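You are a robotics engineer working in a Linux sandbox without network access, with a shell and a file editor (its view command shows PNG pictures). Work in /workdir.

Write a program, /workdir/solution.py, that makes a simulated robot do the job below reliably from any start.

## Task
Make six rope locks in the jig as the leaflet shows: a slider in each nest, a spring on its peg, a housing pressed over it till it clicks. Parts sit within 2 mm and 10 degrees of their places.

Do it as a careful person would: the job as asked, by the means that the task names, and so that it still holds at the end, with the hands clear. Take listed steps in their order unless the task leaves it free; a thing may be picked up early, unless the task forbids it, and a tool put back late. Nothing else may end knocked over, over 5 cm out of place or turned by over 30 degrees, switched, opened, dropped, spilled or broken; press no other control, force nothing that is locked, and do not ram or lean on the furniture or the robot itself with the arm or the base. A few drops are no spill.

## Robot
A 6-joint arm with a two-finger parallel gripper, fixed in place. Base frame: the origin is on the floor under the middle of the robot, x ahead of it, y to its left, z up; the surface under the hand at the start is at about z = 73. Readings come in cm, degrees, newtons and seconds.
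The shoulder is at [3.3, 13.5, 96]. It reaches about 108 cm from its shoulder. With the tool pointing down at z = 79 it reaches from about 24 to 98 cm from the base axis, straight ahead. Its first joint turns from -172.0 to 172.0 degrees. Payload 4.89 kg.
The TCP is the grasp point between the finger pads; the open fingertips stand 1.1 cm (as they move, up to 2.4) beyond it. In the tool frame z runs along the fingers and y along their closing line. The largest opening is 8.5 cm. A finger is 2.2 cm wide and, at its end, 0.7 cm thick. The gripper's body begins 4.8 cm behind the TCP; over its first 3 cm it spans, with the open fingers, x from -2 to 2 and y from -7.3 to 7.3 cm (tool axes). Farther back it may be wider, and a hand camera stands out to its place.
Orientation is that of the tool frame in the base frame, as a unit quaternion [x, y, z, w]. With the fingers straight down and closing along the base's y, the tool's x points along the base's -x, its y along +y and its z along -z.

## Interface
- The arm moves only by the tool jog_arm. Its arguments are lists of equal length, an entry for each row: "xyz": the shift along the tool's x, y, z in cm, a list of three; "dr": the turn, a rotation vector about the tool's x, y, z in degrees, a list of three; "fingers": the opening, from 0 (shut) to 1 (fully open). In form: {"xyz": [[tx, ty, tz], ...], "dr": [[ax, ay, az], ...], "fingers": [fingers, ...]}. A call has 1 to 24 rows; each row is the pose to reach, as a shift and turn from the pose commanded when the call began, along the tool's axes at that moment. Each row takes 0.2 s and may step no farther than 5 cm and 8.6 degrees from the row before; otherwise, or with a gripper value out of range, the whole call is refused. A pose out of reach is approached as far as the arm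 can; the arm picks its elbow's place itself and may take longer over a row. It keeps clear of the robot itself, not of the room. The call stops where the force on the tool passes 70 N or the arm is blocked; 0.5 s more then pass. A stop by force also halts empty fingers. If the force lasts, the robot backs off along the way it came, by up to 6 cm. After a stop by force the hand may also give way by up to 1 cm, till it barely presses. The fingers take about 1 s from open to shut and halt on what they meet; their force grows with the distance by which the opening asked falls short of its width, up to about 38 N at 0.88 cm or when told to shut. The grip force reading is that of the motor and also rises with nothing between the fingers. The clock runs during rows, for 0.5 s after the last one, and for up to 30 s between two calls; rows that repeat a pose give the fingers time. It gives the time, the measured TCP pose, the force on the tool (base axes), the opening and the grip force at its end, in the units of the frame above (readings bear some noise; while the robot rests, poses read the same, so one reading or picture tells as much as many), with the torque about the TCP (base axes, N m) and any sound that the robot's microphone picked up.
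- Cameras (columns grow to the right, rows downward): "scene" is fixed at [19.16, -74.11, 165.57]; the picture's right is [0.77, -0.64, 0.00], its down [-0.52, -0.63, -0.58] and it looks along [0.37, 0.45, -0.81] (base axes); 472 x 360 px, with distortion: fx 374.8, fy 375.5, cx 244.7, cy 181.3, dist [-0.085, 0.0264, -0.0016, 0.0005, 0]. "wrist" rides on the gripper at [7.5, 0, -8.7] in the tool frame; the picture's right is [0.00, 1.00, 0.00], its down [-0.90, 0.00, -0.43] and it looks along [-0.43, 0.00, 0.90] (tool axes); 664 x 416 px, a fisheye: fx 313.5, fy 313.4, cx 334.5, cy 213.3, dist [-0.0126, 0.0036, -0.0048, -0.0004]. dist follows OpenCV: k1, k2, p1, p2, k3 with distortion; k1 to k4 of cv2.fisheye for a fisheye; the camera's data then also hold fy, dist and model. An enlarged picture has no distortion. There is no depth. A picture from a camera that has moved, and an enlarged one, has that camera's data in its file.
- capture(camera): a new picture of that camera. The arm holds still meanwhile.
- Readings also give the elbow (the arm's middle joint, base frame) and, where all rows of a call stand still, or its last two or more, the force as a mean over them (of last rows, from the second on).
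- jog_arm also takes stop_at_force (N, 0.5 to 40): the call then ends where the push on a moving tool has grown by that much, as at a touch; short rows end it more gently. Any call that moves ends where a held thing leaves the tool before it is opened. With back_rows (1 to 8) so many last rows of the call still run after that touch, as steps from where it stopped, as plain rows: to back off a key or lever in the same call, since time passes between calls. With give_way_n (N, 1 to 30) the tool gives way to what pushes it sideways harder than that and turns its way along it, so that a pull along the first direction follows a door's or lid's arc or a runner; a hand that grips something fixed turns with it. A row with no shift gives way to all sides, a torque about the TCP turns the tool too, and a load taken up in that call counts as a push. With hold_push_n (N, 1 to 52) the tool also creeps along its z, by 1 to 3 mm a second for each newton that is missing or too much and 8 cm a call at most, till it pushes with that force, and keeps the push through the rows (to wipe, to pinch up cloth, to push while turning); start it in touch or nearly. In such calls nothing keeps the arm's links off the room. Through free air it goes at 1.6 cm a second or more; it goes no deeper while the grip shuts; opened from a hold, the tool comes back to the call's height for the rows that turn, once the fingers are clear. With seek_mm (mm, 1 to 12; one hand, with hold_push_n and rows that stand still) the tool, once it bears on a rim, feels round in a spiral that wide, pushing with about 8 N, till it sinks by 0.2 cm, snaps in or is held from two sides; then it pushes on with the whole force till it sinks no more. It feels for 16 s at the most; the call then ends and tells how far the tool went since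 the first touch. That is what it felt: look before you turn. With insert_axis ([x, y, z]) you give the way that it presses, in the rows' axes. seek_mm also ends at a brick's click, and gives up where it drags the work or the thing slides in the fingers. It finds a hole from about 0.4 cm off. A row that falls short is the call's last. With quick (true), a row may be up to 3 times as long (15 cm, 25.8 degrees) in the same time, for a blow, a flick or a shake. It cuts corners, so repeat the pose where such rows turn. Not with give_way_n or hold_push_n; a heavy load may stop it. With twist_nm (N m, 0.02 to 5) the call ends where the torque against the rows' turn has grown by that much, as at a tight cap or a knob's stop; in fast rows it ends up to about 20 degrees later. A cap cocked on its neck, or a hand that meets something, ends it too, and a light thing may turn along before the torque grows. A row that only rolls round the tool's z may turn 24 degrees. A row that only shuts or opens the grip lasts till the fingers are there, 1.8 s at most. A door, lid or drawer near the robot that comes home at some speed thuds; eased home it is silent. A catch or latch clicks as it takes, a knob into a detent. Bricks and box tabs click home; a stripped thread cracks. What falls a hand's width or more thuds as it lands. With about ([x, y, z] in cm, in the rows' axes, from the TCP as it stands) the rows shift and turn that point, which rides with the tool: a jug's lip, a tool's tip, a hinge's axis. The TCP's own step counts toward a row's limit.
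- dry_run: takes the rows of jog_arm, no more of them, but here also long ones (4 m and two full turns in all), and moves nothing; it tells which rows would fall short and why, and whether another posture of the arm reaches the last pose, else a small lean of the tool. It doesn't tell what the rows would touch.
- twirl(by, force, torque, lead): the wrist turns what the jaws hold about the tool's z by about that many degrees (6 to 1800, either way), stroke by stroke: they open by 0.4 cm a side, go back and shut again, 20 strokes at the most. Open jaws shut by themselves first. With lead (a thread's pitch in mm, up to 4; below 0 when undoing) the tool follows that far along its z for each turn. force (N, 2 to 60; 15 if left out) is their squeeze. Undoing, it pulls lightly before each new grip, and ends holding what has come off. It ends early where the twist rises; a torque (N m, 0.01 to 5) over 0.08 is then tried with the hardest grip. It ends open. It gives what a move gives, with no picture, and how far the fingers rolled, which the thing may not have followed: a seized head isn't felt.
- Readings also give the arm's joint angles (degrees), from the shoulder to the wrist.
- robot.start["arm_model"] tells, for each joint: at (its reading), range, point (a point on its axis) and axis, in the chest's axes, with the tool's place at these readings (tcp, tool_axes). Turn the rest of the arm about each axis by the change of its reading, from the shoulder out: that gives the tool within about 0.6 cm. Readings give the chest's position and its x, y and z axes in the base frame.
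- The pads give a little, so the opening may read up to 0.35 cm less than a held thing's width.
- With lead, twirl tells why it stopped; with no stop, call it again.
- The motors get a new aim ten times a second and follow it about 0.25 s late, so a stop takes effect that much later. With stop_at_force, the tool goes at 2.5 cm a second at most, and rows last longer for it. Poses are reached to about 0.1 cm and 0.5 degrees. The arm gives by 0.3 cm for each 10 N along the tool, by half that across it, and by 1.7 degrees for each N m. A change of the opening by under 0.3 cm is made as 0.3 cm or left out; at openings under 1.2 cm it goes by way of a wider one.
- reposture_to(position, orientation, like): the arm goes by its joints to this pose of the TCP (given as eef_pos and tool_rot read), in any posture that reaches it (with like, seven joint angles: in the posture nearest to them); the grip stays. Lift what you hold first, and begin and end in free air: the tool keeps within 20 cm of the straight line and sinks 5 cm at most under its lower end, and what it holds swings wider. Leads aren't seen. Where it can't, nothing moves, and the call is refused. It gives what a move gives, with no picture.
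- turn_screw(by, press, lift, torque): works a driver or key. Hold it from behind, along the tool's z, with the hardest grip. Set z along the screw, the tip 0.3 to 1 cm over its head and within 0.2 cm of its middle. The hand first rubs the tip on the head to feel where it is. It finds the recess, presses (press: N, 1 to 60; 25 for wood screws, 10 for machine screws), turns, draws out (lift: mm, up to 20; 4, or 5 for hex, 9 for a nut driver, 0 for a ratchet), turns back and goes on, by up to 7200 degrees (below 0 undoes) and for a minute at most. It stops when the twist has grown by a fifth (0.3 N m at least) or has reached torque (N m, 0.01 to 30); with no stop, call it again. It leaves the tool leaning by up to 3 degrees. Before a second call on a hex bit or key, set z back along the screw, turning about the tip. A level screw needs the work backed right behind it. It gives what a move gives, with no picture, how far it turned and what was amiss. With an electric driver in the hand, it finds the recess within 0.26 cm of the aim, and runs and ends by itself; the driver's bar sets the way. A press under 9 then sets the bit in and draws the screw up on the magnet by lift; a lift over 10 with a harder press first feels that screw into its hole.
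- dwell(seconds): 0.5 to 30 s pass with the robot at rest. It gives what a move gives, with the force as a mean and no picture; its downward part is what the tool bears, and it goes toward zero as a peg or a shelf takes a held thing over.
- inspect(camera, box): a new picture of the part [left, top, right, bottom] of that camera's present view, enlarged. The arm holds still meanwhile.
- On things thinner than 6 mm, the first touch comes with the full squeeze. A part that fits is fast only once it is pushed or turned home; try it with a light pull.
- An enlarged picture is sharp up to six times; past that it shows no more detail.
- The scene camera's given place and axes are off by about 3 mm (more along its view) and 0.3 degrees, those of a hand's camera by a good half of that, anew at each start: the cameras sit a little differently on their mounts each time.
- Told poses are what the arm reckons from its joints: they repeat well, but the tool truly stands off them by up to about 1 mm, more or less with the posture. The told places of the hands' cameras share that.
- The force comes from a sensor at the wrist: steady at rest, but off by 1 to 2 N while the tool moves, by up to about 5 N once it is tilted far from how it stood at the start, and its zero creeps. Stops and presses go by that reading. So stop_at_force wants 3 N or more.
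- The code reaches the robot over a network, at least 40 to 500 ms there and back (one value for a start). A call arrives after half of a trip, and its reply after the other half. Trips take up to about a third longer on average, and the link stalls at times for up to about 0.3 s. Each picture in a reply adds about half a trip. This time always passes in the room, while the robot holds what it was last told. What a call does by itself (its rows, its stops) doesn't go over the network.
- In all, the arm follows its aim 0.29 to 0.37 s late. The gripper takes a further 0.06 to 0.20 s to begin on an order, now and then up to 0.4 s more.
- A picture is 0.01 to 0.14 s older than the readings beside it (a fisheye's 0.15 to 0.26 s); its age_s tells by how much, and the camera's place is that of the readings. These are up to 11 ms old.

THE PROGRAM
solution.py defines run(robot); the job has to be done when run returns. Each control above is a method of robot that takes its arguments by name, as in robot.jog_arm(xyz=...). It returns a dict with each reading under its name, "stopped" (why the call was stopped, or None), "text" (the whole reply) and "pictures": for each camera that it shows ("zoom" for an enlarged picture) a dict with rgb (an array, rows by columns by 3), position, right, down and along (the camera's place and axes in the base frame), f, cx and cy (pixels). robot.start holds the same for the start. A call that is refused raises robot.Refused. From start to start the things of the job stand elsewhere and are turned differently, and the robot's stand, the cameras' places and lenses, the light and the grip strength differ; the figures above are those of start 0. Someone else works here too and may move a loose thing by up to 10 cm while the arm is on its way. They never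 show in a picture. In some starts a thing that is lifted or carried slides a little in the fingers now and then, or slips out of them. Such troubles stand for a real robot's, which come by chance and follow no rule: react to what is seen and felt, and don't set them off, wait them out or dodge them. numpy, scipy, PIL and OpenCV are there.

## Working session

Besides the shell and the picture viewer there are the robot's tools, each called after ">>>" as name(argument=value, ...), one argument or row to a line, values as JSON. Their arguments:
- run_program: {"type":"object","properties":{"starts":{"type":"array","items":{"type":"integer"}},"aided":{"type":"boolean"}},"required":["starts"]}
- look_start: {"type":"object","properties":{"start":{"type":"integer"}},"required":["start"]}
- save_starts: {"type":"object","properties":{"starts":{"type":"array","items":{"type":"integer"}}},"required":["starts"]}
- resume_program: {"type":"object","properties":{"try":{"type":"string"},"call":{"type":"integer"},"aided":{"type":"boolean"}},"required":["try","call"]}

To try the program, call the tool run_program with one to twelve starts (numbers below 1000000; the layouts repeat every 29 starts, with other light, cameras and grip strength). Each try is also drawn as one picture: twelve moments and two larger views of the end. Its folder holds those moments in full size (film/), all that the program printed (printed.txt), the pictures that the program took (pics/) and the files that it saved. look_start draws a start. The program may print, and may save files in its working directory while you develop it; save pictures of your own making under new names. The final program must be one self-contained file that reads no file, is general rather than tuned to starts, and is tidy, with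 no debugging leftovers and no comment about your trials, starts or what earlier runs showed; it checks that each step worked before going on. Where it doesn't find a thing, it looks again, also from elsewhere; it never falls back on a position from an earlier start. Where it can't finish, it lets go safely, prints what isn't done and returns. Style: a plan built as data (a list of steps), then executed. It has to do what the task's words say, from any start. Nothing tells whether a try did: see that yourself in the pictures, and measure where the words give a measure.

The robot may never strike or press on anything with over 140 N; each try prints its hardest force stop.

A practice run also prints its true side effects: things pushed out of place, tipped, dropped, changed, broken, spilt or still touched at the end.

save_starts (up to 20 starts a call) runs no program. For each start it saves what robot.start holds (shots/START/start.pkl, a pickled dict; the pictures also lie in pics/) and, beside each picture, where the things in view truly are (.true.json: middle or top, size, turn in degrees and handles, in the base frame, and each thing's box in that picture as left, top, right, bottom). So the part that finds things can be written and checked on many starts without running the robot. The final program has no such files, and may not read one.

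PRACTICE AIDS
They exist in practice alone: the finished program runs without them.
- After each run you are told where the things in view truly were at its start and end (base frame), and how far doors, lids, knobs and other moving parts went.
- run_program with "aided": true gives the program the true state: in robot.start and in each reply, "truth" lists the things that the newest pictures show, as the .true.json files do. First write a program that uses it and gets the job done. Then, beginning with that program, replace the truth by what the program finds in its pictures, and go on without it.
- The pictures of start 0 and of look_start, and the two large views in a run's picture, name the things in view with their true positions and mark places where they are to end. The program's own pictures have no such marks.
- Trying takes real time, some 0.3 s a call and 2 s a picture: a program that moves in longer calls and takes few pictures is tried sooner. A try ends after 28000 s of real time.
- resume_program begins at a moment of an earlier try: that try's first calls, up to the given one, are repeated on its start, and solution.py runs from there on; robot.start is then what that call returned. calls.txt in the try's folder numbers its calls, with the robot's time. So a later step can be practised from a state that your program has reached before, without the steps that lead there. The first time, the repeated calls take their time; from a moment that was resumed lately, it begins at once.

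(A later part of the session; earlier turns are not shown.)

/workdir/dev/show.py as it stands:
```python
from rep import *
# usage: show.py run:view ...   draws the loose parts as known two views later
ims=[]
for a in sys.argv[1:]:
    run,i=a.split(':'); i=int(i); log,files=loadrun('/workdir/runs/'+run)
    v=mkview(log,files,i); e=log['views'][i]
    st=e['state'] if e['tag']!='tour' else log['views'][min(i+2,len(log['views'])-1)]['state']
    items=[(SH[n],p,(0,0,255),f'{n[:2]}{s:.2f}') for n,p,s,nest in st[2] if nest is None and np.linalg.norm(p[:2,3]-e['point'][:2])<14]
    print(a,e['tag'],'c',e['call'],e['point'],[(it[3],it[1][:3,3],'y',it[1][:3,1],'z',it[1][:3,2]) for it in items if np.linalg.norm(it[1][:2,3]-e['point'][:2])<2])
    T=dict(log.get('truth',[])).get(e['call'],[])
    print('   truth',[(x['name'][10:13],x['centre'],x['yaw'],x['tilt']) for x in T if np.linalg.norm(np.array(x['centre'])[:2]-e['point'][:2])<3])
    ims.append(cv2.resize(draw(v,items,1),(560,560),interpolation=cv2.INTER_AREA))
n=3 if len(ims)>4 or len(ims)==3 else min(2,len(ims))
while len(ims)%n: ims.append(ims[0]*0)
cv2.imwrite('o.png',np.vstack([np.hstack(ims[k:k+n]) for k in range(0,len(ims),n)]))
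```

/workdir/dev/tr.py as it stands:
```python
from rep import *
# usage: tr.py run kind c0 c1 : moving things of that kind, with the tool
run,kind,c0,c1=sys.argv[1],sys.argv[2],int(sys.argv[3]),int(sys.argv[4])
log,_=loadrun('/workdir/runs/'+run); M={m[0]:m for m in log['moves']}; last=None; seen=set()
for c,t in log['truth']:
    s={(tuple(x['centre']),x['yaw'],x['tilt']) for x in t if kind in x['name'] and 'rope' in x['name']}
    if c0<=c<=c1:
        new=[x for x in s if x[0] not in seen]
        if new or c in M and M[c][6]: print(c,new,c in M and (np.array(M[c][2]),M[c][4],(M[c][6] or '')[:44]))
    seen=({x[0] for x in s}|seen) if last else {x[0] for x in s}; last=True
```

```bash
cd /workdir/dev; python show.py 027_start29:152 027_start29:151 027_start29:207 027_start42:193 027_start42:195 027_start42:347 | cut -c1-330; python tr.py 027_start29 housing 735 900 | head -12;  python tr.py 027_start42 housing 855 1300 | grep -v "(array" | head; awk '/step fit housing 5/,/DROP/' ../runs/027_start29/notes.txt | cut -c1-120 | head -20
```

```text
027_start29:152 audit c 745 [ 55.19 -28.9   76.42] []
   truth [('sli', [55.2, -29.0, 75.3], -90.0, 0), ('spr', [55.2, -29.0, 76.4], 8.0, 0)]
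027_start29:151 tour c 743 [ 57.21 -26.8   73.96] []
   truth [('sli', [55.2, -29.0, 75.3], -90.0, 0), ('spr', [55.2, -29.0, 76.4], 8.0, 0)]
027_start29:207 take c 873 [ 57.63 -33.36  74.71] [('ho0.78', array([ 57.63, -33.36,  74.71]), 'y', array([ 0.89,  0.46, -0.  ]), 'z', array([ 0., -0.,  1.]))]
   truth [('hou', [57.6, -33.5, 74.6], -63.0, 90)]
027_start42:193 tour c 864 [ 65.76 -30.49  73.9 ] []
   truth [('sli', [65.8, -27.5, 75.3], 90.0, 0), ('spr', [65.8, -27.5, 76.4], -128.0, 0), ('hou', [65.8, -29.9, 76.3], 89.0, 24)]
027_start42:195 audit c 867 [ 65.76 -27.57  76.36] []
   truth [('sli', [65.8, -27.5, 75.3], 90.0, 0), ('spr', [65.8, -27.5, 76.4], -128.0, 0), ('hou', [65.8, -29.9, 76.3], 89.0, 24)]
027_start42:347 take c 1292 [ 27.44 -22.08  74.35] [('ho0.65', array([ 27.44, -22.08,  74.35]), 'y', array([ 0.  , -0.03, -1.  ]), 'z', array([-0.55, -0.83,  0.02]))]
   truth [('hou', [27.5, -22.1, 74.4], 146.0, 0)]
735 [((57.2, -26.8, 80.4), 97.0, 1)] (array([ 57.26, -26.82,  82.94]), 1.13, '')
736 [((60.8, -35.5, 76.3), -90.0, 0), ((57.6, -33.5, 74.6), -63.0, 90)] (array([ 57.24, -26.83,  82.95]), 1.92, '')
876 [((57.7, -33.5, 74.6), -63.0, 90)] (array([ 57.52, -33.44,  76.99]), 4.13, '')
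877 [((57.6, -33.5, 77.5), -62.0, 90)] (array([ 57.53, -33.43,  79.93]), 4.08, '')
878 [((52.2, -31.5, 79.6), -136.0, 90)] (array([ 52.15, -31.34,  81.97]), 4.08, '')
879 [((47.0, -28.9, 76.3), 150.0, 90)] (array([ 47.05, -28.77,  78.77]), 4.08, '')
880 [((47.0, -28.9, 74.0), 150.0, 90)] (array([ 47.05, -28.78,  76.44]), 4.08, '')
881 [((47.0, -29.0, 73.6), 150.0, 90)] (array([ 47.04, -28.85,  75.98]), 4.08, 'stopped in row 6: the force on the tool chan')
882 [((47.2, -29.5, 73.7), 150.0, 89)] (array([ 47.04, -28.85,  75.99]), 5.16, '')
883 [((47.2, -29.5, 73.6), 150.0, 90)] (array([ 47.04, -28.83,  81.  ]), 5.16, '')
889 [((47.1, -29.4, 73.6), 151.0, 90)] (array([ 46.7 , -30.16,  75.59]), 4.2, '')
890 [((47.1, -29.4, 76.5), 151.0, 90)] (array([ 46.71, -30.14,  78.55]), 4.2, '')
2752s c850 v197 step fit housing 5
2765s c857 v200 read 3 0.83 0.22 0.30
2766s c857 v200 coil 0.98
2766s c857 v200 PRINT fit housing 5: there is no way to take the housing
2780s c864 v203 read 3 0.82 0.24 -0.03
2780s c864 v203 coil 0.99
2781s c864 v203 PRINT fit housing 5: there is no way to take the housing
2795s c871 v206 read 3 0.81 0.21 0.47
2795s c871 v206 coil 0.99
2800s c873 v207 refit housing 0.79 1.00 0.06
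2806s c876 v207 grip housing 4.13 4.15 [0.05 -0.05 -0.06]
2821s c881 v207 set housing 0.19
2832s c886 v208 refit housing 0.78 1.00 0.51
2838s c889 v208 grip housing 4.20 4.20 [-0.00 0.04 -0.03]
2849s c892 v208 DROP housing [46.95 -28.34 80.61]
```

View /workdir/dev/o.png

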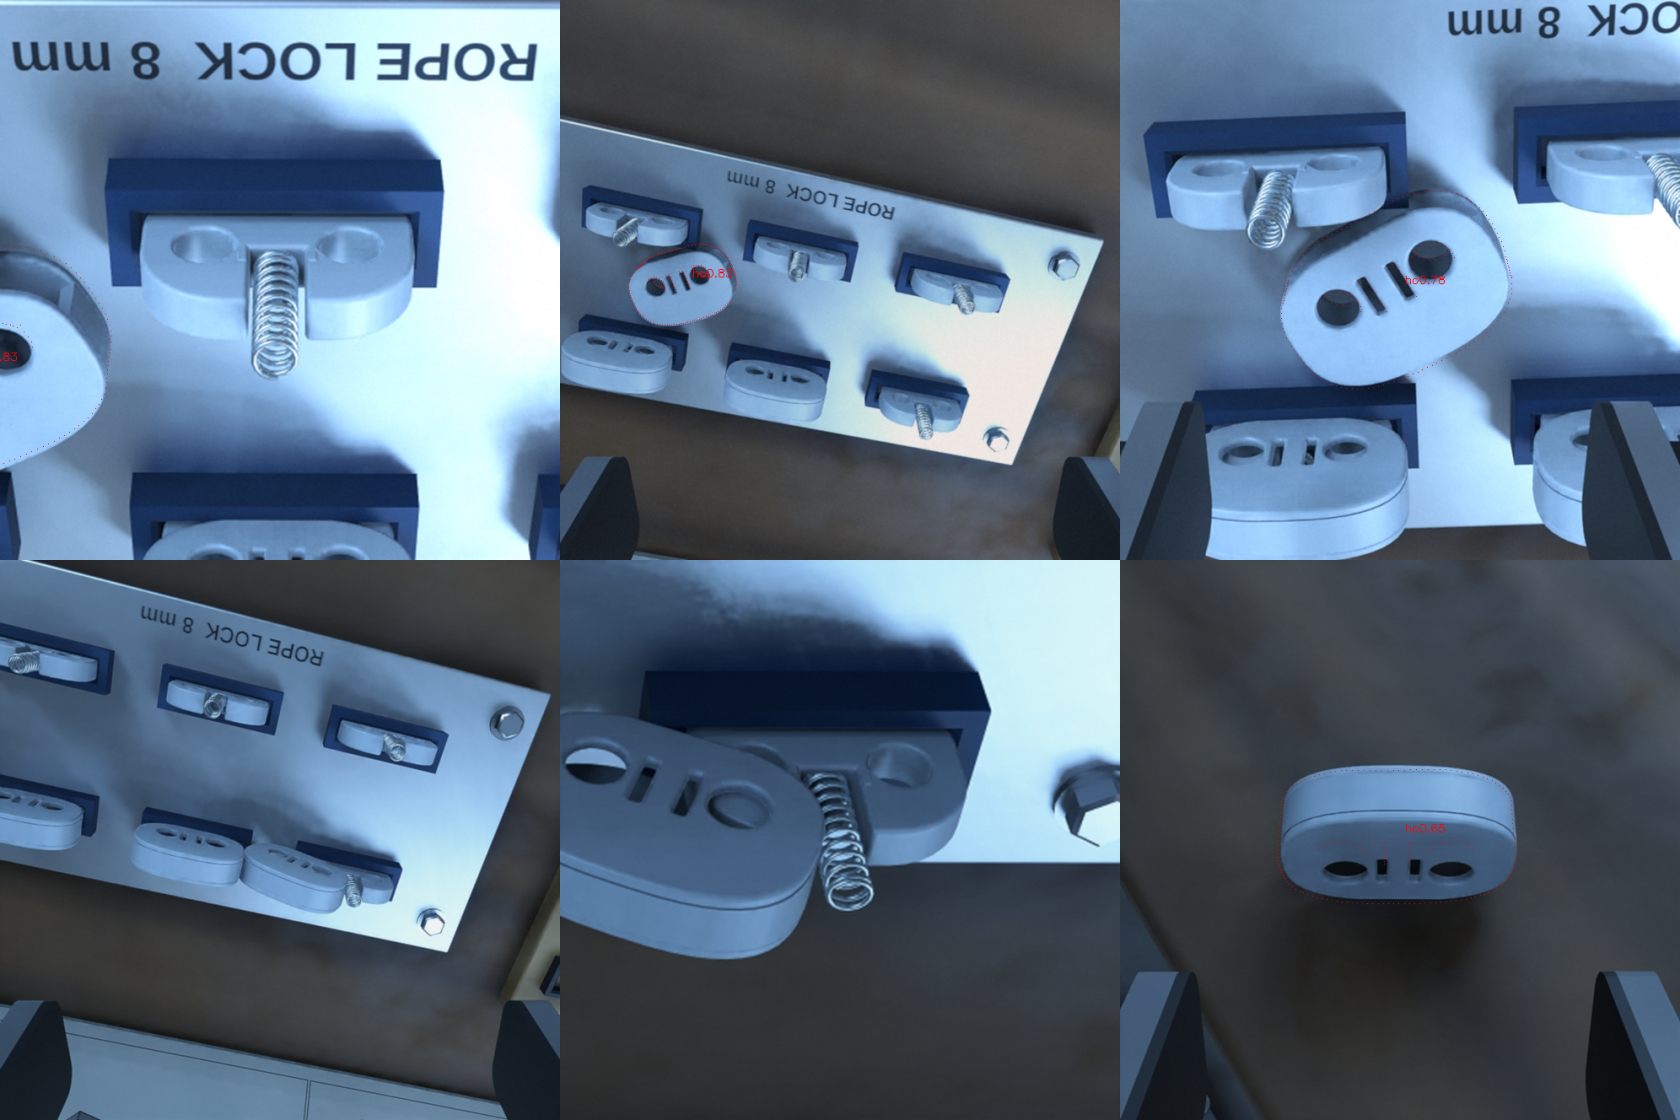

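```bash
cd /workdir; wc -l src/*.py dev/tail.py; cat dev/build.sh; grep -n '#DEV' src/*.py | head -80
```

```text
  104 src/00_head.py
  156 src/10_shapes.py
  320 src/20_vision.py
  190 src/30_arm.py
  331 src/40_bench.py
  232 src/50_planner.py
  486 src/60_job.py
   76 dev/tail.py
 1895 total
#!/bin/bash
cd /workdir; cat src/*.py dev/tail.py > dev/sol.py; python -m py_compile dev/sol.py && cp dev/sol.py solution.py
src/40_bench.py:143:                note('fixture',shape.name,found.score) #DEV
src/40_bench.py:246:            self.density=density[row, column] #DEV
src/40_bench.py:267:                    LOG.append((view,spot,part,self.density)) #DEV
src/40_bench.py:285:        note('refit',part.shape.name,found.score,found.share,apart(found.pose,part.pose)) #DEV
src/40_bench.py:317:        note('coil',view.busy[mask > 0].mean() if mask.any() else -1) #DEV
src/40_bench.py:326:        note('read',nest,slider.score,housing.score,housing.pose[2,3]-stack[2].pose[2,3]) #DEV
src/60_job.py:96:                note('jig',found.score) #DEV
src/60_job.py:108:        note('cal',np.round(scores,2),jig[:3,3],self.arm.correction[:3,3]) #DEV
src/60_job.py:126:        note('parts',self) #DEV
src/60_job.py:202:        note('grip',part.shape.name,self.arm.width,grasp.width,(inverse(grasp.tool)@self.arm.pose)[:3,3]) #DEV
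src/60_job.py:234:        note('set',part.shape.name,above) #DEV
src/60_job.py:284:        self.record(view,'check_hold',pose[:3,3]) #DEV
src/60_job.py:291:        note('hold',part.shape.name,fits[0].score,best_of(fits).score,(inverse(self.arm.pose)@found.pose)[:3,3]-grasp.hold[:3,3]) #DEV
src/60_job.py:304:        note('seat',shape.name,found.score,found.share,(inverse(base)@found.pose)[:3,3]) #DEV
src/60_job.py:330:            note('ins',part.shape.name,along,across,above,(inverse(seat)@self.arm.pose@grasp.hold)[:3,3][[0,2]],self.arm.force) #DEV
src/60_job.py:344:        note('press',self.arm.force[2]-rest,self.arm.pose[2,3]-tool[2,3],self.arm.clicked) #DEV
src/60_job.py:368:        note('verify',part.shape.name,found.score,found.share,(inverse(part.pose)@found.pose)[:3,3]) #DEV
src/60_job.py:471:            if not isinstance(reason, Setback): note('CRASH',traceback.format_exc()) #DEV
src/60_job.py:480:        if not begin(job,step): continue #DEV
```

```bash
cd /workdir; cat src/60_job.py
```

```text
# ---------------------------------------------------------------- the job

CARRYING_HEIGHT = 5.6
INNER_SPOTS = [(u, 8) for u in range(-36, 37, 18)] + [(u, -13) for u in range(36, -37, -18)]
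OUTER_SPOTS = [(-52, 10), (-52, -12), (-40, -30), (-20, -31), (0, -31), (20, -31), (40, -30), (52, -12), (52, 10)]


@dataclass(frozen=True)
class Fitting:
    """How a kind of part goes on.

    Over its seat: the height where it may first touch, and that below which it has entered.
    Then the push in N with which it is lowered, and the steps of the search along and across it.
    """
    entry: float
    entered: float
    push: float
    stride: tuple


FITTINGS = {SLIDER: Fitting(0.8, 0.4, 14.0, (0.12, 0.06)),
            SPRING: Fitting(1.2, 0.4, 3.5, (0.08, 0.08)),
            HOUSING: Fitting(2.65, 0.9, 5.0, (0.25, 0.07))}
SEARCH = [(0, 0), (0, 0), (0, 1), (0, -1), (1, 0), (-1, 0), (1, 1), (-1, -1), (1, -1), (-1, 1)]


class Job:
    """The robot's skills. `load` is the part in the hand and its grasp; `doubts` are places to look at again."""

    def __init__(self, robot):
        self.arm, scene = Arm(robot), robot.start["pictures"]["scene"]
        middle = scene["position"] + scene["along"] * (TABLE_GUESS - scene["position"][2]) / scene["along"][2]
        self.scene = shift(*middle) @ turn("z", heading(middle - self.arm.kinematics.base) - 90)
        self.bench, self.overview, self.jig_views = Bench(self.scene), None, []
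        self.load, self.doubts, self.failed, self.suspicions = None, [], [], []

    # ---- moving and looking

    def planner(self, *without):
        return Planner(self.bench, self.arm, [part for part in self.bench.parts if part not in without], self.failed)

    def move(self, poses, opening=None, **options):
        stopped = self.arm.follow(poses, opening, **options)
        if stopped:
            self.doubts.append(self.arm.pose[:3, 3])
            raise Setback(f"the move ended early: {stopped}")

    def creep(self, *poses, opening=None):
        """A short move near things, which ends at a touch."""
        self.move(poses, opening, pace=0.5, stop_at_force=8)

    def feel(self, pose, force):
        """Go slowly toward the pose until it is reached or something is in the way; how far the tool stays above it."""
        self.arm.follow([pose], pace=0.15, stop_at_force=force)
        if self.load:
            self.check_load()
        return self.arm.pose[2, 3] - pose[2, 3]

    def held_points(self):
        return place(self.load[1].hold, self.load[0].shape.hull[::3]) if self.load else np.zeros((0, 3))

    def travel(self, goal, opening=None):
        width = self.arm.width if self.load else max(self.arm.width, opening or 0)
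        self.move(self.planner().way(goal, width, self.held_points()), opening)
        if self.load:
            self.check_load()

    def look(self, point, half):
        return self.arm.look(point, half, [place(self.arm.pose, self.held_points())] if self.load else [])

    def tour(self, stations, distance, half, **options):
        """Pictures of the points, each from its bearing."""
        views = []
        for point, bearing in stations:
            pose = self.planner().vantage(point, distance, bearing, **options)
            if pose is not None:
                self.travel(pose, None if self.load else FULL_OPENING)
                views.append(self.look(point, half))
        return views

    # ---- finding things

    def find_jig(self):
        """Find the jig from above the middle of the scene camera's picture, then measure it and the hand's camera."""
        self.move([self.arm.kinematics.lifted(self.arm.aim, TABLE_GUESS + 36)])
        for aside, bearing in ((0, 0), (-20, 20), (20, -20)):
            guess = self.scene @ shift(x=aside)
            self.bench = Bench(guess)
            for view in self.tour([(guess[:3, 3], bearing)], 52, 34):
                edges, self.overview = EdgeMap(view, TABLE_GUESS + 1.4, 0.25), view
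                rough = max((edges.match(JIG, guess @ turn("z", yaw), 22, 200) for yaw in range(-90, 90, 2)),
                            key=lambda match: match[0])[1]
                found = fit([view], JIG, rough, slack(1, 0.01, 0.1, 5), (0.5, 0.3, 0.2))
                note('jig',found.score) #DEV
                if found.score > 0.3:
                    return self.measure_jig(found.pose)
        raise Setback("the jig is not in sight")

    def measure_jig(self, jig):
        self.bench, middle = Bench(jig), jig[:3, 3] + 1.4 * UP
        self.bench.keep_off_leaflet()
        views = self.tour([(middle, 0)], 27, 9.5, tilts=(25, 10))
        views += self.tour([(middle, bearing) for bearing in (85, 0, -85, -160)], 18, 9.5)
        jig, self.arm.correction = calibrate(views, jig)
        scores = [fit([view], NEST_WALLS, jig, slack(0.01, 0.01, 0.01, 0.01), (0.06,)).score for view in views]
        note('cal',np.round(scores,2),jig[:3,3],self.arm.correction[:3,3]) #DEV
        if len(views) < 3 or np.median(scores) < 0.4:
            self.arm.correction = np.eye(4)
            raise Setback("the pictures of the jig do not agree")
        self.overview.pose = self.overview.told @ self.arm.correction
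        self.bench, self.jig_views = Bench(jig), views
        self.bench.keep_off_leaflet()

    def survey(self, spots, bearing=0.0):
        return self.tour([(place(self.bench.jig, [u, v, 1]), bearing) for u, v in spots], 37, 14)

    def find_parts(self):
        views = self.survey(INNER_SPOTS)
        self.bench = Bench(self.bench.jig)
        self.bench.find_fixtures([self.overview] + views)
        self.bench.study(self.jig_views + views)
        if not self.bench.complete(0.5):
            self.bench.study(self.survey(OUTER_SPOTS) + views)
        note('parts',self) #DEV

    def look_again(self, point, distance=26, half=11):
        point = np.r_[point[:2], self.bench.table + 1]
        self.bench.review(self.tour([(point, -40), (point, 40)], distance, half))
        self.audit([nest for nest in range(len(NESTS))
                    if np.linalg.norm((self.bench.seat(SLIDER, nest)[:3, 3] - point)[:2]) < 3.5])

    def audit(self, nests):
        """Check what sits in the nests. A part counts as gone only if it shows from none of three sides."""
        middle, readings = raised(self.bench.jig, 3)[:3, 3], {nest: [] for nest in nests}
        square = wrapped(heading(self.bench.jig[:3, 1]) - heading(middle - self.arm.kinematics.base))
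        for bearing in (0, 30, -30):
            pose = self.planner().vantage(middle, 25, square + bearing, (20, 30, 40)) if readings else None
            if pose is None:
                continue
            self.travel(pose, None if self.load else FULL_OPENING)
            for nest in list(readings):
                seen = self.bench.read_nest(self.look(self.bench.seat(SPRING, nest)[:3, 3], 3.5), nest)
                readings[nest].append(seen)
                if [part.proud for part in seen] == [part.proud for part in self.bench.stack(nest)]:
                    del readings[nest]
        for nest, seen in readings.items():
            if seen:
                self.bench.parts = [part for part in self.bench.parts if part.nest != nest] + max(seen, key=len)

    def search(self, found, rounds):
        """Look for missing parts until `found` holds: near the hand, then over the whole table from changing sides."""
        near = np.array(INNER_SPOTS + OUTER_SPOTS)
        near = near[np.argsort(np.linalg.norm(near - place(self.bench.to_jig, self.arm.pose[:3, 3])[:2], axis=1))]
        for spots, bearing in ((near[:5], 0), (INNER_SPOTS, 30), (OUTER_SPOTS, 0), (INNER_SPOTS, -50))[:rounds]:
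            if not found():
                self.bench.study(self.survey(spots, bearing))
        return found()

    # ---- taking and leaving

    def check_load(self):
        if self.arm.width < 0.3:
            self.doubts.append(self.arm.pose[:3, 3])
            self.load = None
            raise Setback("the part has left the fingers")

    def take(self, part, choose):
        """Take the part with the grasp that `choose` picks, after a close look from just above it."""
        looked = False
        for _ in range(4):
            grasp = choose(self.planner(part), part)
            if grasp is None:
                self.doubts.append(part.centre)
                raise Setback(f"there is no way to take the {part.shape.name}")
            if looked and same_pose(grasp.standoff, self.arm.aim, 1.5, 14):
                break
            self.failed.append(grasp.tool)
            self.travel(grasp.standoff, grasp.opening)
            view, looked = self.look(part.centre, 5), True
            if not self.bench.refit(part, view):
                self.doubts.append(part.centre)
                raise Setback(f"the {part.shape.name} is not as it was seen before")
            self.failed.pop()
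            for other in self.bench.loose():
                if other is not part and apart(other.pose, part.pose) < 4.5:
                    self.bench.refit(other, view)
        self.grasp(part, grasp)
        return grasp

    def grasp(self, part, grasp):
        self.failed.append(grasp.tool)
        self.doubts.append(part.centre)
        self.creep(grasp.standoff, grasp.tool @ shift(z=-0.6), opening=grasp.opening)
        lying_spring = part.shape is SPRING and not part.standing
        self.feel(raised(grasp.tool, -0.15 * lying_spring), 3 if lying_spring else 4)
        if gap(self.arm.pose, grasp.tool)[0] > 0.35:
            raise Setback("the fingers met something on their way down")
        by_the_ends = lying_spring and grasp.width > 1.5
        self.arm.grip(grasp.width - 0.45 if by_the_ends else 0.0)
        note('grip',part.shape.name,self.arm.width,grasp.width,(inverse(grasp.tool)@self.arm.pose)[:3,3]) #DEV
        if not max(0.4, 0.7 * grasp.width) < self.arm.width < grasp.width + 0.35:
            self.arm.grip(max(grasp.opening, self.arm.width + 0.6))
            raise Setback(f"the fingers did not close on the {part.shape.name}")
        grasp.hold = shift(*(inverse(self.arm.pose) @ grasp.tool)[:3, 3] * [1, 0, 1]) @ grasp.hold
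        self.bench.parts.remove(part)
        self.load = part, grasp
        self.creep(raised(self.arm.aim, 3.0))
        self.check_load()
        self.failed.pop()
        self.doubts.pop()

    def let_go(self, opening):
        part, grasp = self.load
        self.arm.grip(opening)
        self.load = None
        self.bench.parts.append(part)
        self.creep(self.arm.aim @ shift(z=-STANDOFF))

    def set_down(self):
        """Put the held part on the spot that its grasp names, on some free spot, or else back."""
        part, grasp = self.load
        goal, grasp.goal = grasp.goal, None
        if goal is None:
            goal = self.planner().parking(part.shape, grasp)
        if goal is None:
            goal = grasp.tool @ grasp.hold
        tool = goal @ inverse(grasp.hold)
        self.travel(raised(tool, 3.0))
        if not self.arm.follow([raised(tool, 0.7)], pace=0.5, stop_at_force=4):
            self.feel(raised(tool, -0.9), 3)
        above = self.arm.pose[2, 3] - tool[2, 3]
        note('set',part.shape.name,above) #DEV
        if abs(above) > 0.3:
            self.doubts.append(goal[:3, 3])
        if above > 1.0:
            raise Setback("the spot is not free")
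        part.pose, part.score = goal, 0.7
        self.let_go(grasp.opening)

    def relocate(self, part, depth=0):
        """Move a part to a free spot; a neighbour that is in the way goes first."""
        if depth < 2 and self.planner(part).moving_grasp(part) is None:
            neighbour = self.blocker(part.centre, [part], lambda planner: planner.moving_grasp(part) is not None)
            if neighbour is not None:
                return self.relocate(neighbour, depth + 1)
        self.take(part, Planner.cramped_grasp)
        self.set_down()

    def blocker(self, point, gone, works):
        """The loose part near the point that must go before `works` holds, or None."""
        near = sorted((part for part in self.bench.loose() if part not in gone),
                      key=lambda part: np.linalg.norm(part.centre - point))[:4]
        near = [part for part in near if np.linalg.norm(part.centre - point) < 15]
        return next((part for k, part in enumerate(near) if works(self.planner(*gone, *near[:k + 1]))), None)

    def clear_jig(self):
        """Move away the parts that would be hemmed in once the nests are full."""
        locks = [Part(HOUSING, self.bench.seat(HOUSING, nest)) for nest in range(len(NESTS))]
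        for _ in range(12):
            among_locks = Planner(self.bench, self.arm, locks, [])
            hemmed = [part for part in self.bench.loose()
                      if min(apart(part.pose, lock.pose) for lock in locks) < 7 and not among_locks.top_grasp(part)]
            if not hemmed:
                return
            self.relocate(next((part for part in hemmed if self.planner(part).raising_grasp(part)), hemmed[0]))
        raise Setback("parts still lie about the nests")

    # ---- fitting

    def suspect(self, reason, point=None):
        """Break off for what a picture suggests, unless that has been looked into twice for this part."""
        if self.suspicions.count(reason) < 2:
            self.suspicions.append(reason)
            self.doubts += [] if point is None else [point]
            raise Setback(reason)

    def check_hold(self):
        """Look whether the part still lies in the fingers as it was taken."""
        part, grasp = self.load
        pose = self.arm.pose @ grasp.hold
        view = self.arm.look(pose[:3, 3], 3.0)
        self.record(view,'check_hold',pose[:3,3]) #DEV
        if part.shape is SPRING:
            fits = [find_coil(view, pose, span, view.free) for span in (0.1, 0.8)]
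        else:
            fits = [fit([view], part.shape, pose @ shift(*slide), slack(0.2, 0.001, 0.5, 0.5))
                    for slide in ((0, 0), (-0.3, 0), (0.3, 0), (-0.6, 0), (0.6, 0), (0, -0.6))]
        found = best_of(fits) if best_of(fits).score > fits[0].score + 0.07 else fits[0]
        note('hold',part.shape.name,fits[0].score,best_of(fits).score,(inverse(self.arm.pose)@found.pose)[:3,3]-grasp.hold[:3,3]) #DEV
        if gap(found.pose, pose)[0] > 0.22:
            self.suspect(f"the {part.shape.name} has slid in the fingers")

    def sight_seat(self, shape, nest):
        """The part's seat as it shows from here, which leaves out most errors of the arm and the camera."""
        seat = self.bench.seat(shape, nest)
        view = self.look(self.bench.seat(SLIDER, nest)[:3, 3], 3.5)
        if shape is SLIDER:
            base = self.bench.jig @ shift(*NESTS[nest])
            found = self.bench.fit([view], NEST, base, slack(0.15, 0.001, 0.001, 0.5))
        else:
            base, found = self.bench.seat(SLIDER, nest), self.bench.fit_seated(view, SLIDER, nest)
        note('seat',shape.name,found.score,found.share,(inverse(base)@found.pose)[:3,3]) #DEV
        if found.score < 0.55 or apart(found.pose, base) > 0.35:
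            self.suspect("the nest does not look as it should", seat[:3, 3])
            return seat
        if shape is HOUSING and not self.bench.shows_spring(view, found.pose):
            self.suspect("the spring does not show on its peg", seat[:3, 3])
        return found.pose @ inverse(base) @ seat

    def nearer_way(self, seat, hold):
        """From the seat to the tool, for that way round of the part which turns the wrist less."""
        ways = [turn("y", yaw) @ inverse(hold) for yaw in (0, 180)]
        return min(ways, key=lambda way: abs(self.arm.kinematics.posture(seat @ way)[5]))

    def insert(self, nest):
        """Bring the held part down onto its seat, feeling sideways where it catches."""
        part, grasp = self.load
        fitting, seat = FITTINGS[part.shape], self.bench.seat(part.shape, nest)
        way, clear = self.nearer_way(seat, grasp.hold), self.bench.table + CARRYING_HEIGHT - part.shape.bottom(seat)
        self.travel(raised(seat @ way, clear) @ shift(x=-3))
        seat = self.sight_seat(part.shape, nest)
        self.creep(raised(seat @ way, clear))
        self.check_hold()
        for along, across in np.array(SEARCH) * fitting.stride:
            tool = seat @ shift(x=along, z=across) @ way
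            self.creep(raised(tool, fitting.entry + 0.45))
            above = self.feel(raised(tool, -0.1), fitting.push) - 0.1
            note('ins',part.shape.name,along,across,above,(inverse(seat)@self.arm.pose@grasp.hold)[:3,3][[0,2]],self.arm.force) #DEV
            if above < fitting.entered:
                return tool
            self.arm.follow([raised(self.arm.aim, fitting.entry + 0.45 - above)], pace=0.5)
        self.doubts.append(seat[:3, 3])
        raise Setback(f"the {part.shape.name} does not go on")

    def press_home(self, tool):
        """Push in small steps until the housing is heard to snap; tells whether it did."""
        rest = self.arm.force[2]
        for depth in np.arange(0.3, 3.5, 0.3):
            if self.arm.clicked or self.arm.force[2] - rest > 50:
                break
            self.arm.follow([raised(tool, -depth)], pace=0.15)
        note('press',self.arm.force[2]-rest,self.arm.pose[2,3]-tool[2,3],self.arm.clicked) #DEV
        self.arm.follow([raised(tool, min(0.05, self.arm.pose[2, 3] - tool[2, 3] + 0.1))], pace=0.5)
        return self.arm.clicked

    def push_down(self, housing):
        """Press a housing that stands proud with the shut fingers. If it is caught on the slider, it counts as loose."""
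        seat = self.bench.seat(HOUSING, housing.nest)
        tool = seat @ self.nearer_way(seat, shift(z=tip_length(0) + HOUSING.half[1]) @ turn("x", -90))
        self.travel(raised(tool, 4.0), 0.0)
        self.arm.clicked = False
        if self.feel(raised(tool, -0.1), FITTINGS[HOUSING].push) - 0.1 > FITTINGS[HOUSING].entered:
            housing.nest, housing.proud = None, False
        elif self.press_home(tool):
            housing.pose, housing.proud = seat, False
        else:
            self.doubts.append(housing.centre)
        self.creep(raised(tool, 4.0))

    def verify(self, part):
        """Whether a picture from here shows the part on its seat."""
        view = self.look(part.centre, 3.5)
        if part.shape is SPRING:
            return self.bench.shows_spring(view, self.bench.fit_seated(view, SLIDER, part.nest).pose)
        found = self.bench.fit_seated(view, part.shape, part.nest)
        note('verify',part.shape.name,found.score,found.share,(inverse(part.pose)@found.pose)[:3,3]) #DEV
        return found.score > 0.6

    def ready_part(self, shape, nest):
        """A part of this kind that can be taken from above and fitted, once all that hinders is moved."""
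        seat = self.bench.seat(shape, nest)
        for _ in range(8):
            if not self.search(lambda: self.bench.loose(shape), 4):
                raise Impasse(f"no loose {shape.name} is in sight")
            parts = sorted(self.bench.loose(shape), key=lambda part: (part.score < 0.5, apart(part.pose, seat)))
            ready = next((part for part in parts if self.planner(part).top_grasp(part)), None)
            stack = self.bench.stack(nest) + [ready]
            if not self.planner(*stack).admits_fitting(shape, seat):
                hindrance = self.blocker(seat[:3, 3], stack, lambda planner: planner.admits_fitting(shape, seat))
                if hindrance is not None:
                    self.relocate(hindrance)
                    continue
            if ready is not None:
                return ready
            self.relocate(next((part for part in parts if self.planner(part).raising_grasp(part)), parts[0]))
        raise Setback(f"no {shape.name} could be made ready")

    def add_part(self, shape, nest):
        part = self.ready_part(shape, nest)
        self.take(part, Planner.top_grasp)
        self.arm.clicked = False
        tool = self.insert(nest)
        part.proud = shape is HOUSING and not self.press_home(tool)
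        part.pose, part.nest, self.suspicions = self.bench.seat(shape, nest), nest, []
        self.let_go(thickness(shape) + 1.0)
        if not part.proud and not self.verify(part):
            self.doubts.append(part.centre)
            raise Setback(f"the {shape.name} does not show on its seat")

    def fit_part(self, shape, nest):
        """See to it that the nest holds this part, and those that go under it."""
        for missing in STACK[len(self.bench.stack(nest)):STACK.index(shape) + 1]:
            self.add_part(missing, nest)
        if self.bench.stack(nest)[-1].proud:
            self.push_down(self.bench.stack(nest)[-1])
        if not self.bench.holds(shape, nest):
            raise Setback(f"the {shape.name} has not clicked")

    # ---- recovery and ending

    def recover(self):
        """Back off, look again at all that is in doubt, set down what is in the hand and find what has gone astray."""
        if not self.load and not self.doubts:
            return
        self.arm.follow([raised(self.arm.pose, 3.0)], pace=0.5, stop_at_force=15)
        if self.load and self.arm.width < 0.3:
            self.load = None
        while self.load or self.doubts:
            if self.doubts:
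                point = self.doubts.pop()
                self.doubts = [other for other in self.doubts if np.linalg.norm((other - point)[:2]) > 5]
                self.look_again(point)
            else:
                part = self.load[0]
                self.set_down()
                self.doubts.append(part.centre)
        if self.bench.parts:
            self.search(self.bench.complete, 2)

    def withdraw(self):
        """Leave the hand empty and well above the work; a part still in it is lowered until it touches."""
        if self.load:
            part, grasp = self.load
            above = part.shape.bottom(self.arm.pose @ grasp.hold) - self.bench.table
            self.arm.follow([raised(self.arm.pose, -above)], pace=0.5, stop_at_force=4)
            self.arm.grip(grasp.opening)
            self.load = None
        self.arm.follow([self.arm.kinematics.lifted(self.arm.aim, self.bench.table + 25)])
        self.arm.grip(FULL_OPENING)


@dataclass
class Step:
    name: str
    action: callable
    arguments: tuple = ()
    vital: bool = False


def make_plan(job):
    nests = range(len(NESTS))
    return [Step("find the jig", job.find_jig, vital=True),
            Step("find the parts", job.find_parts, vital=True),
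            Step("clear the jig", job.clear_jig),
            *(Step(f"fit {shape.name} {nest + 1}", job.fit_part, (shape, nest)) for shape in STACK for nest in nests),
            Step("check the locks", job.audit, (nests,)),
            *(Step(f"complete lock {nest + 1}", job.fit_part, (HOUSING, nest)) for nest in nests)]


def attempt(job, step, tries=10):
    """Carry out a step, recovering from setbacks; tells whether it got done."""
    for _ in range(tries):
        try:
            job.recover()
            step.action(*step.arguments)
            return True
        except Exception as reason:
            print(f"{step.name}: {reason}")
            if not isinstance(reason, Setback): note('CRASH',traceback.format_exc()) #DEV
            if isinstance(reason, Impasse):
                break
    return False


def run(robot):
    job = Job(robot)
    for step in make_plan(job):
        if not begin(job,step): continue #DEV
        if not attempt(job, step) and step.vital:
            break
    job.withdraw()
    missing = [f"{shape.name} {nest + 1}" for shape in STACK for nest in range(len(NESTS))
               if not job.bench.holds(shape, nest)]
    print("Not fitted: " + ", ".join(missing) if missing else "Six rope locks are assembled.")
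```

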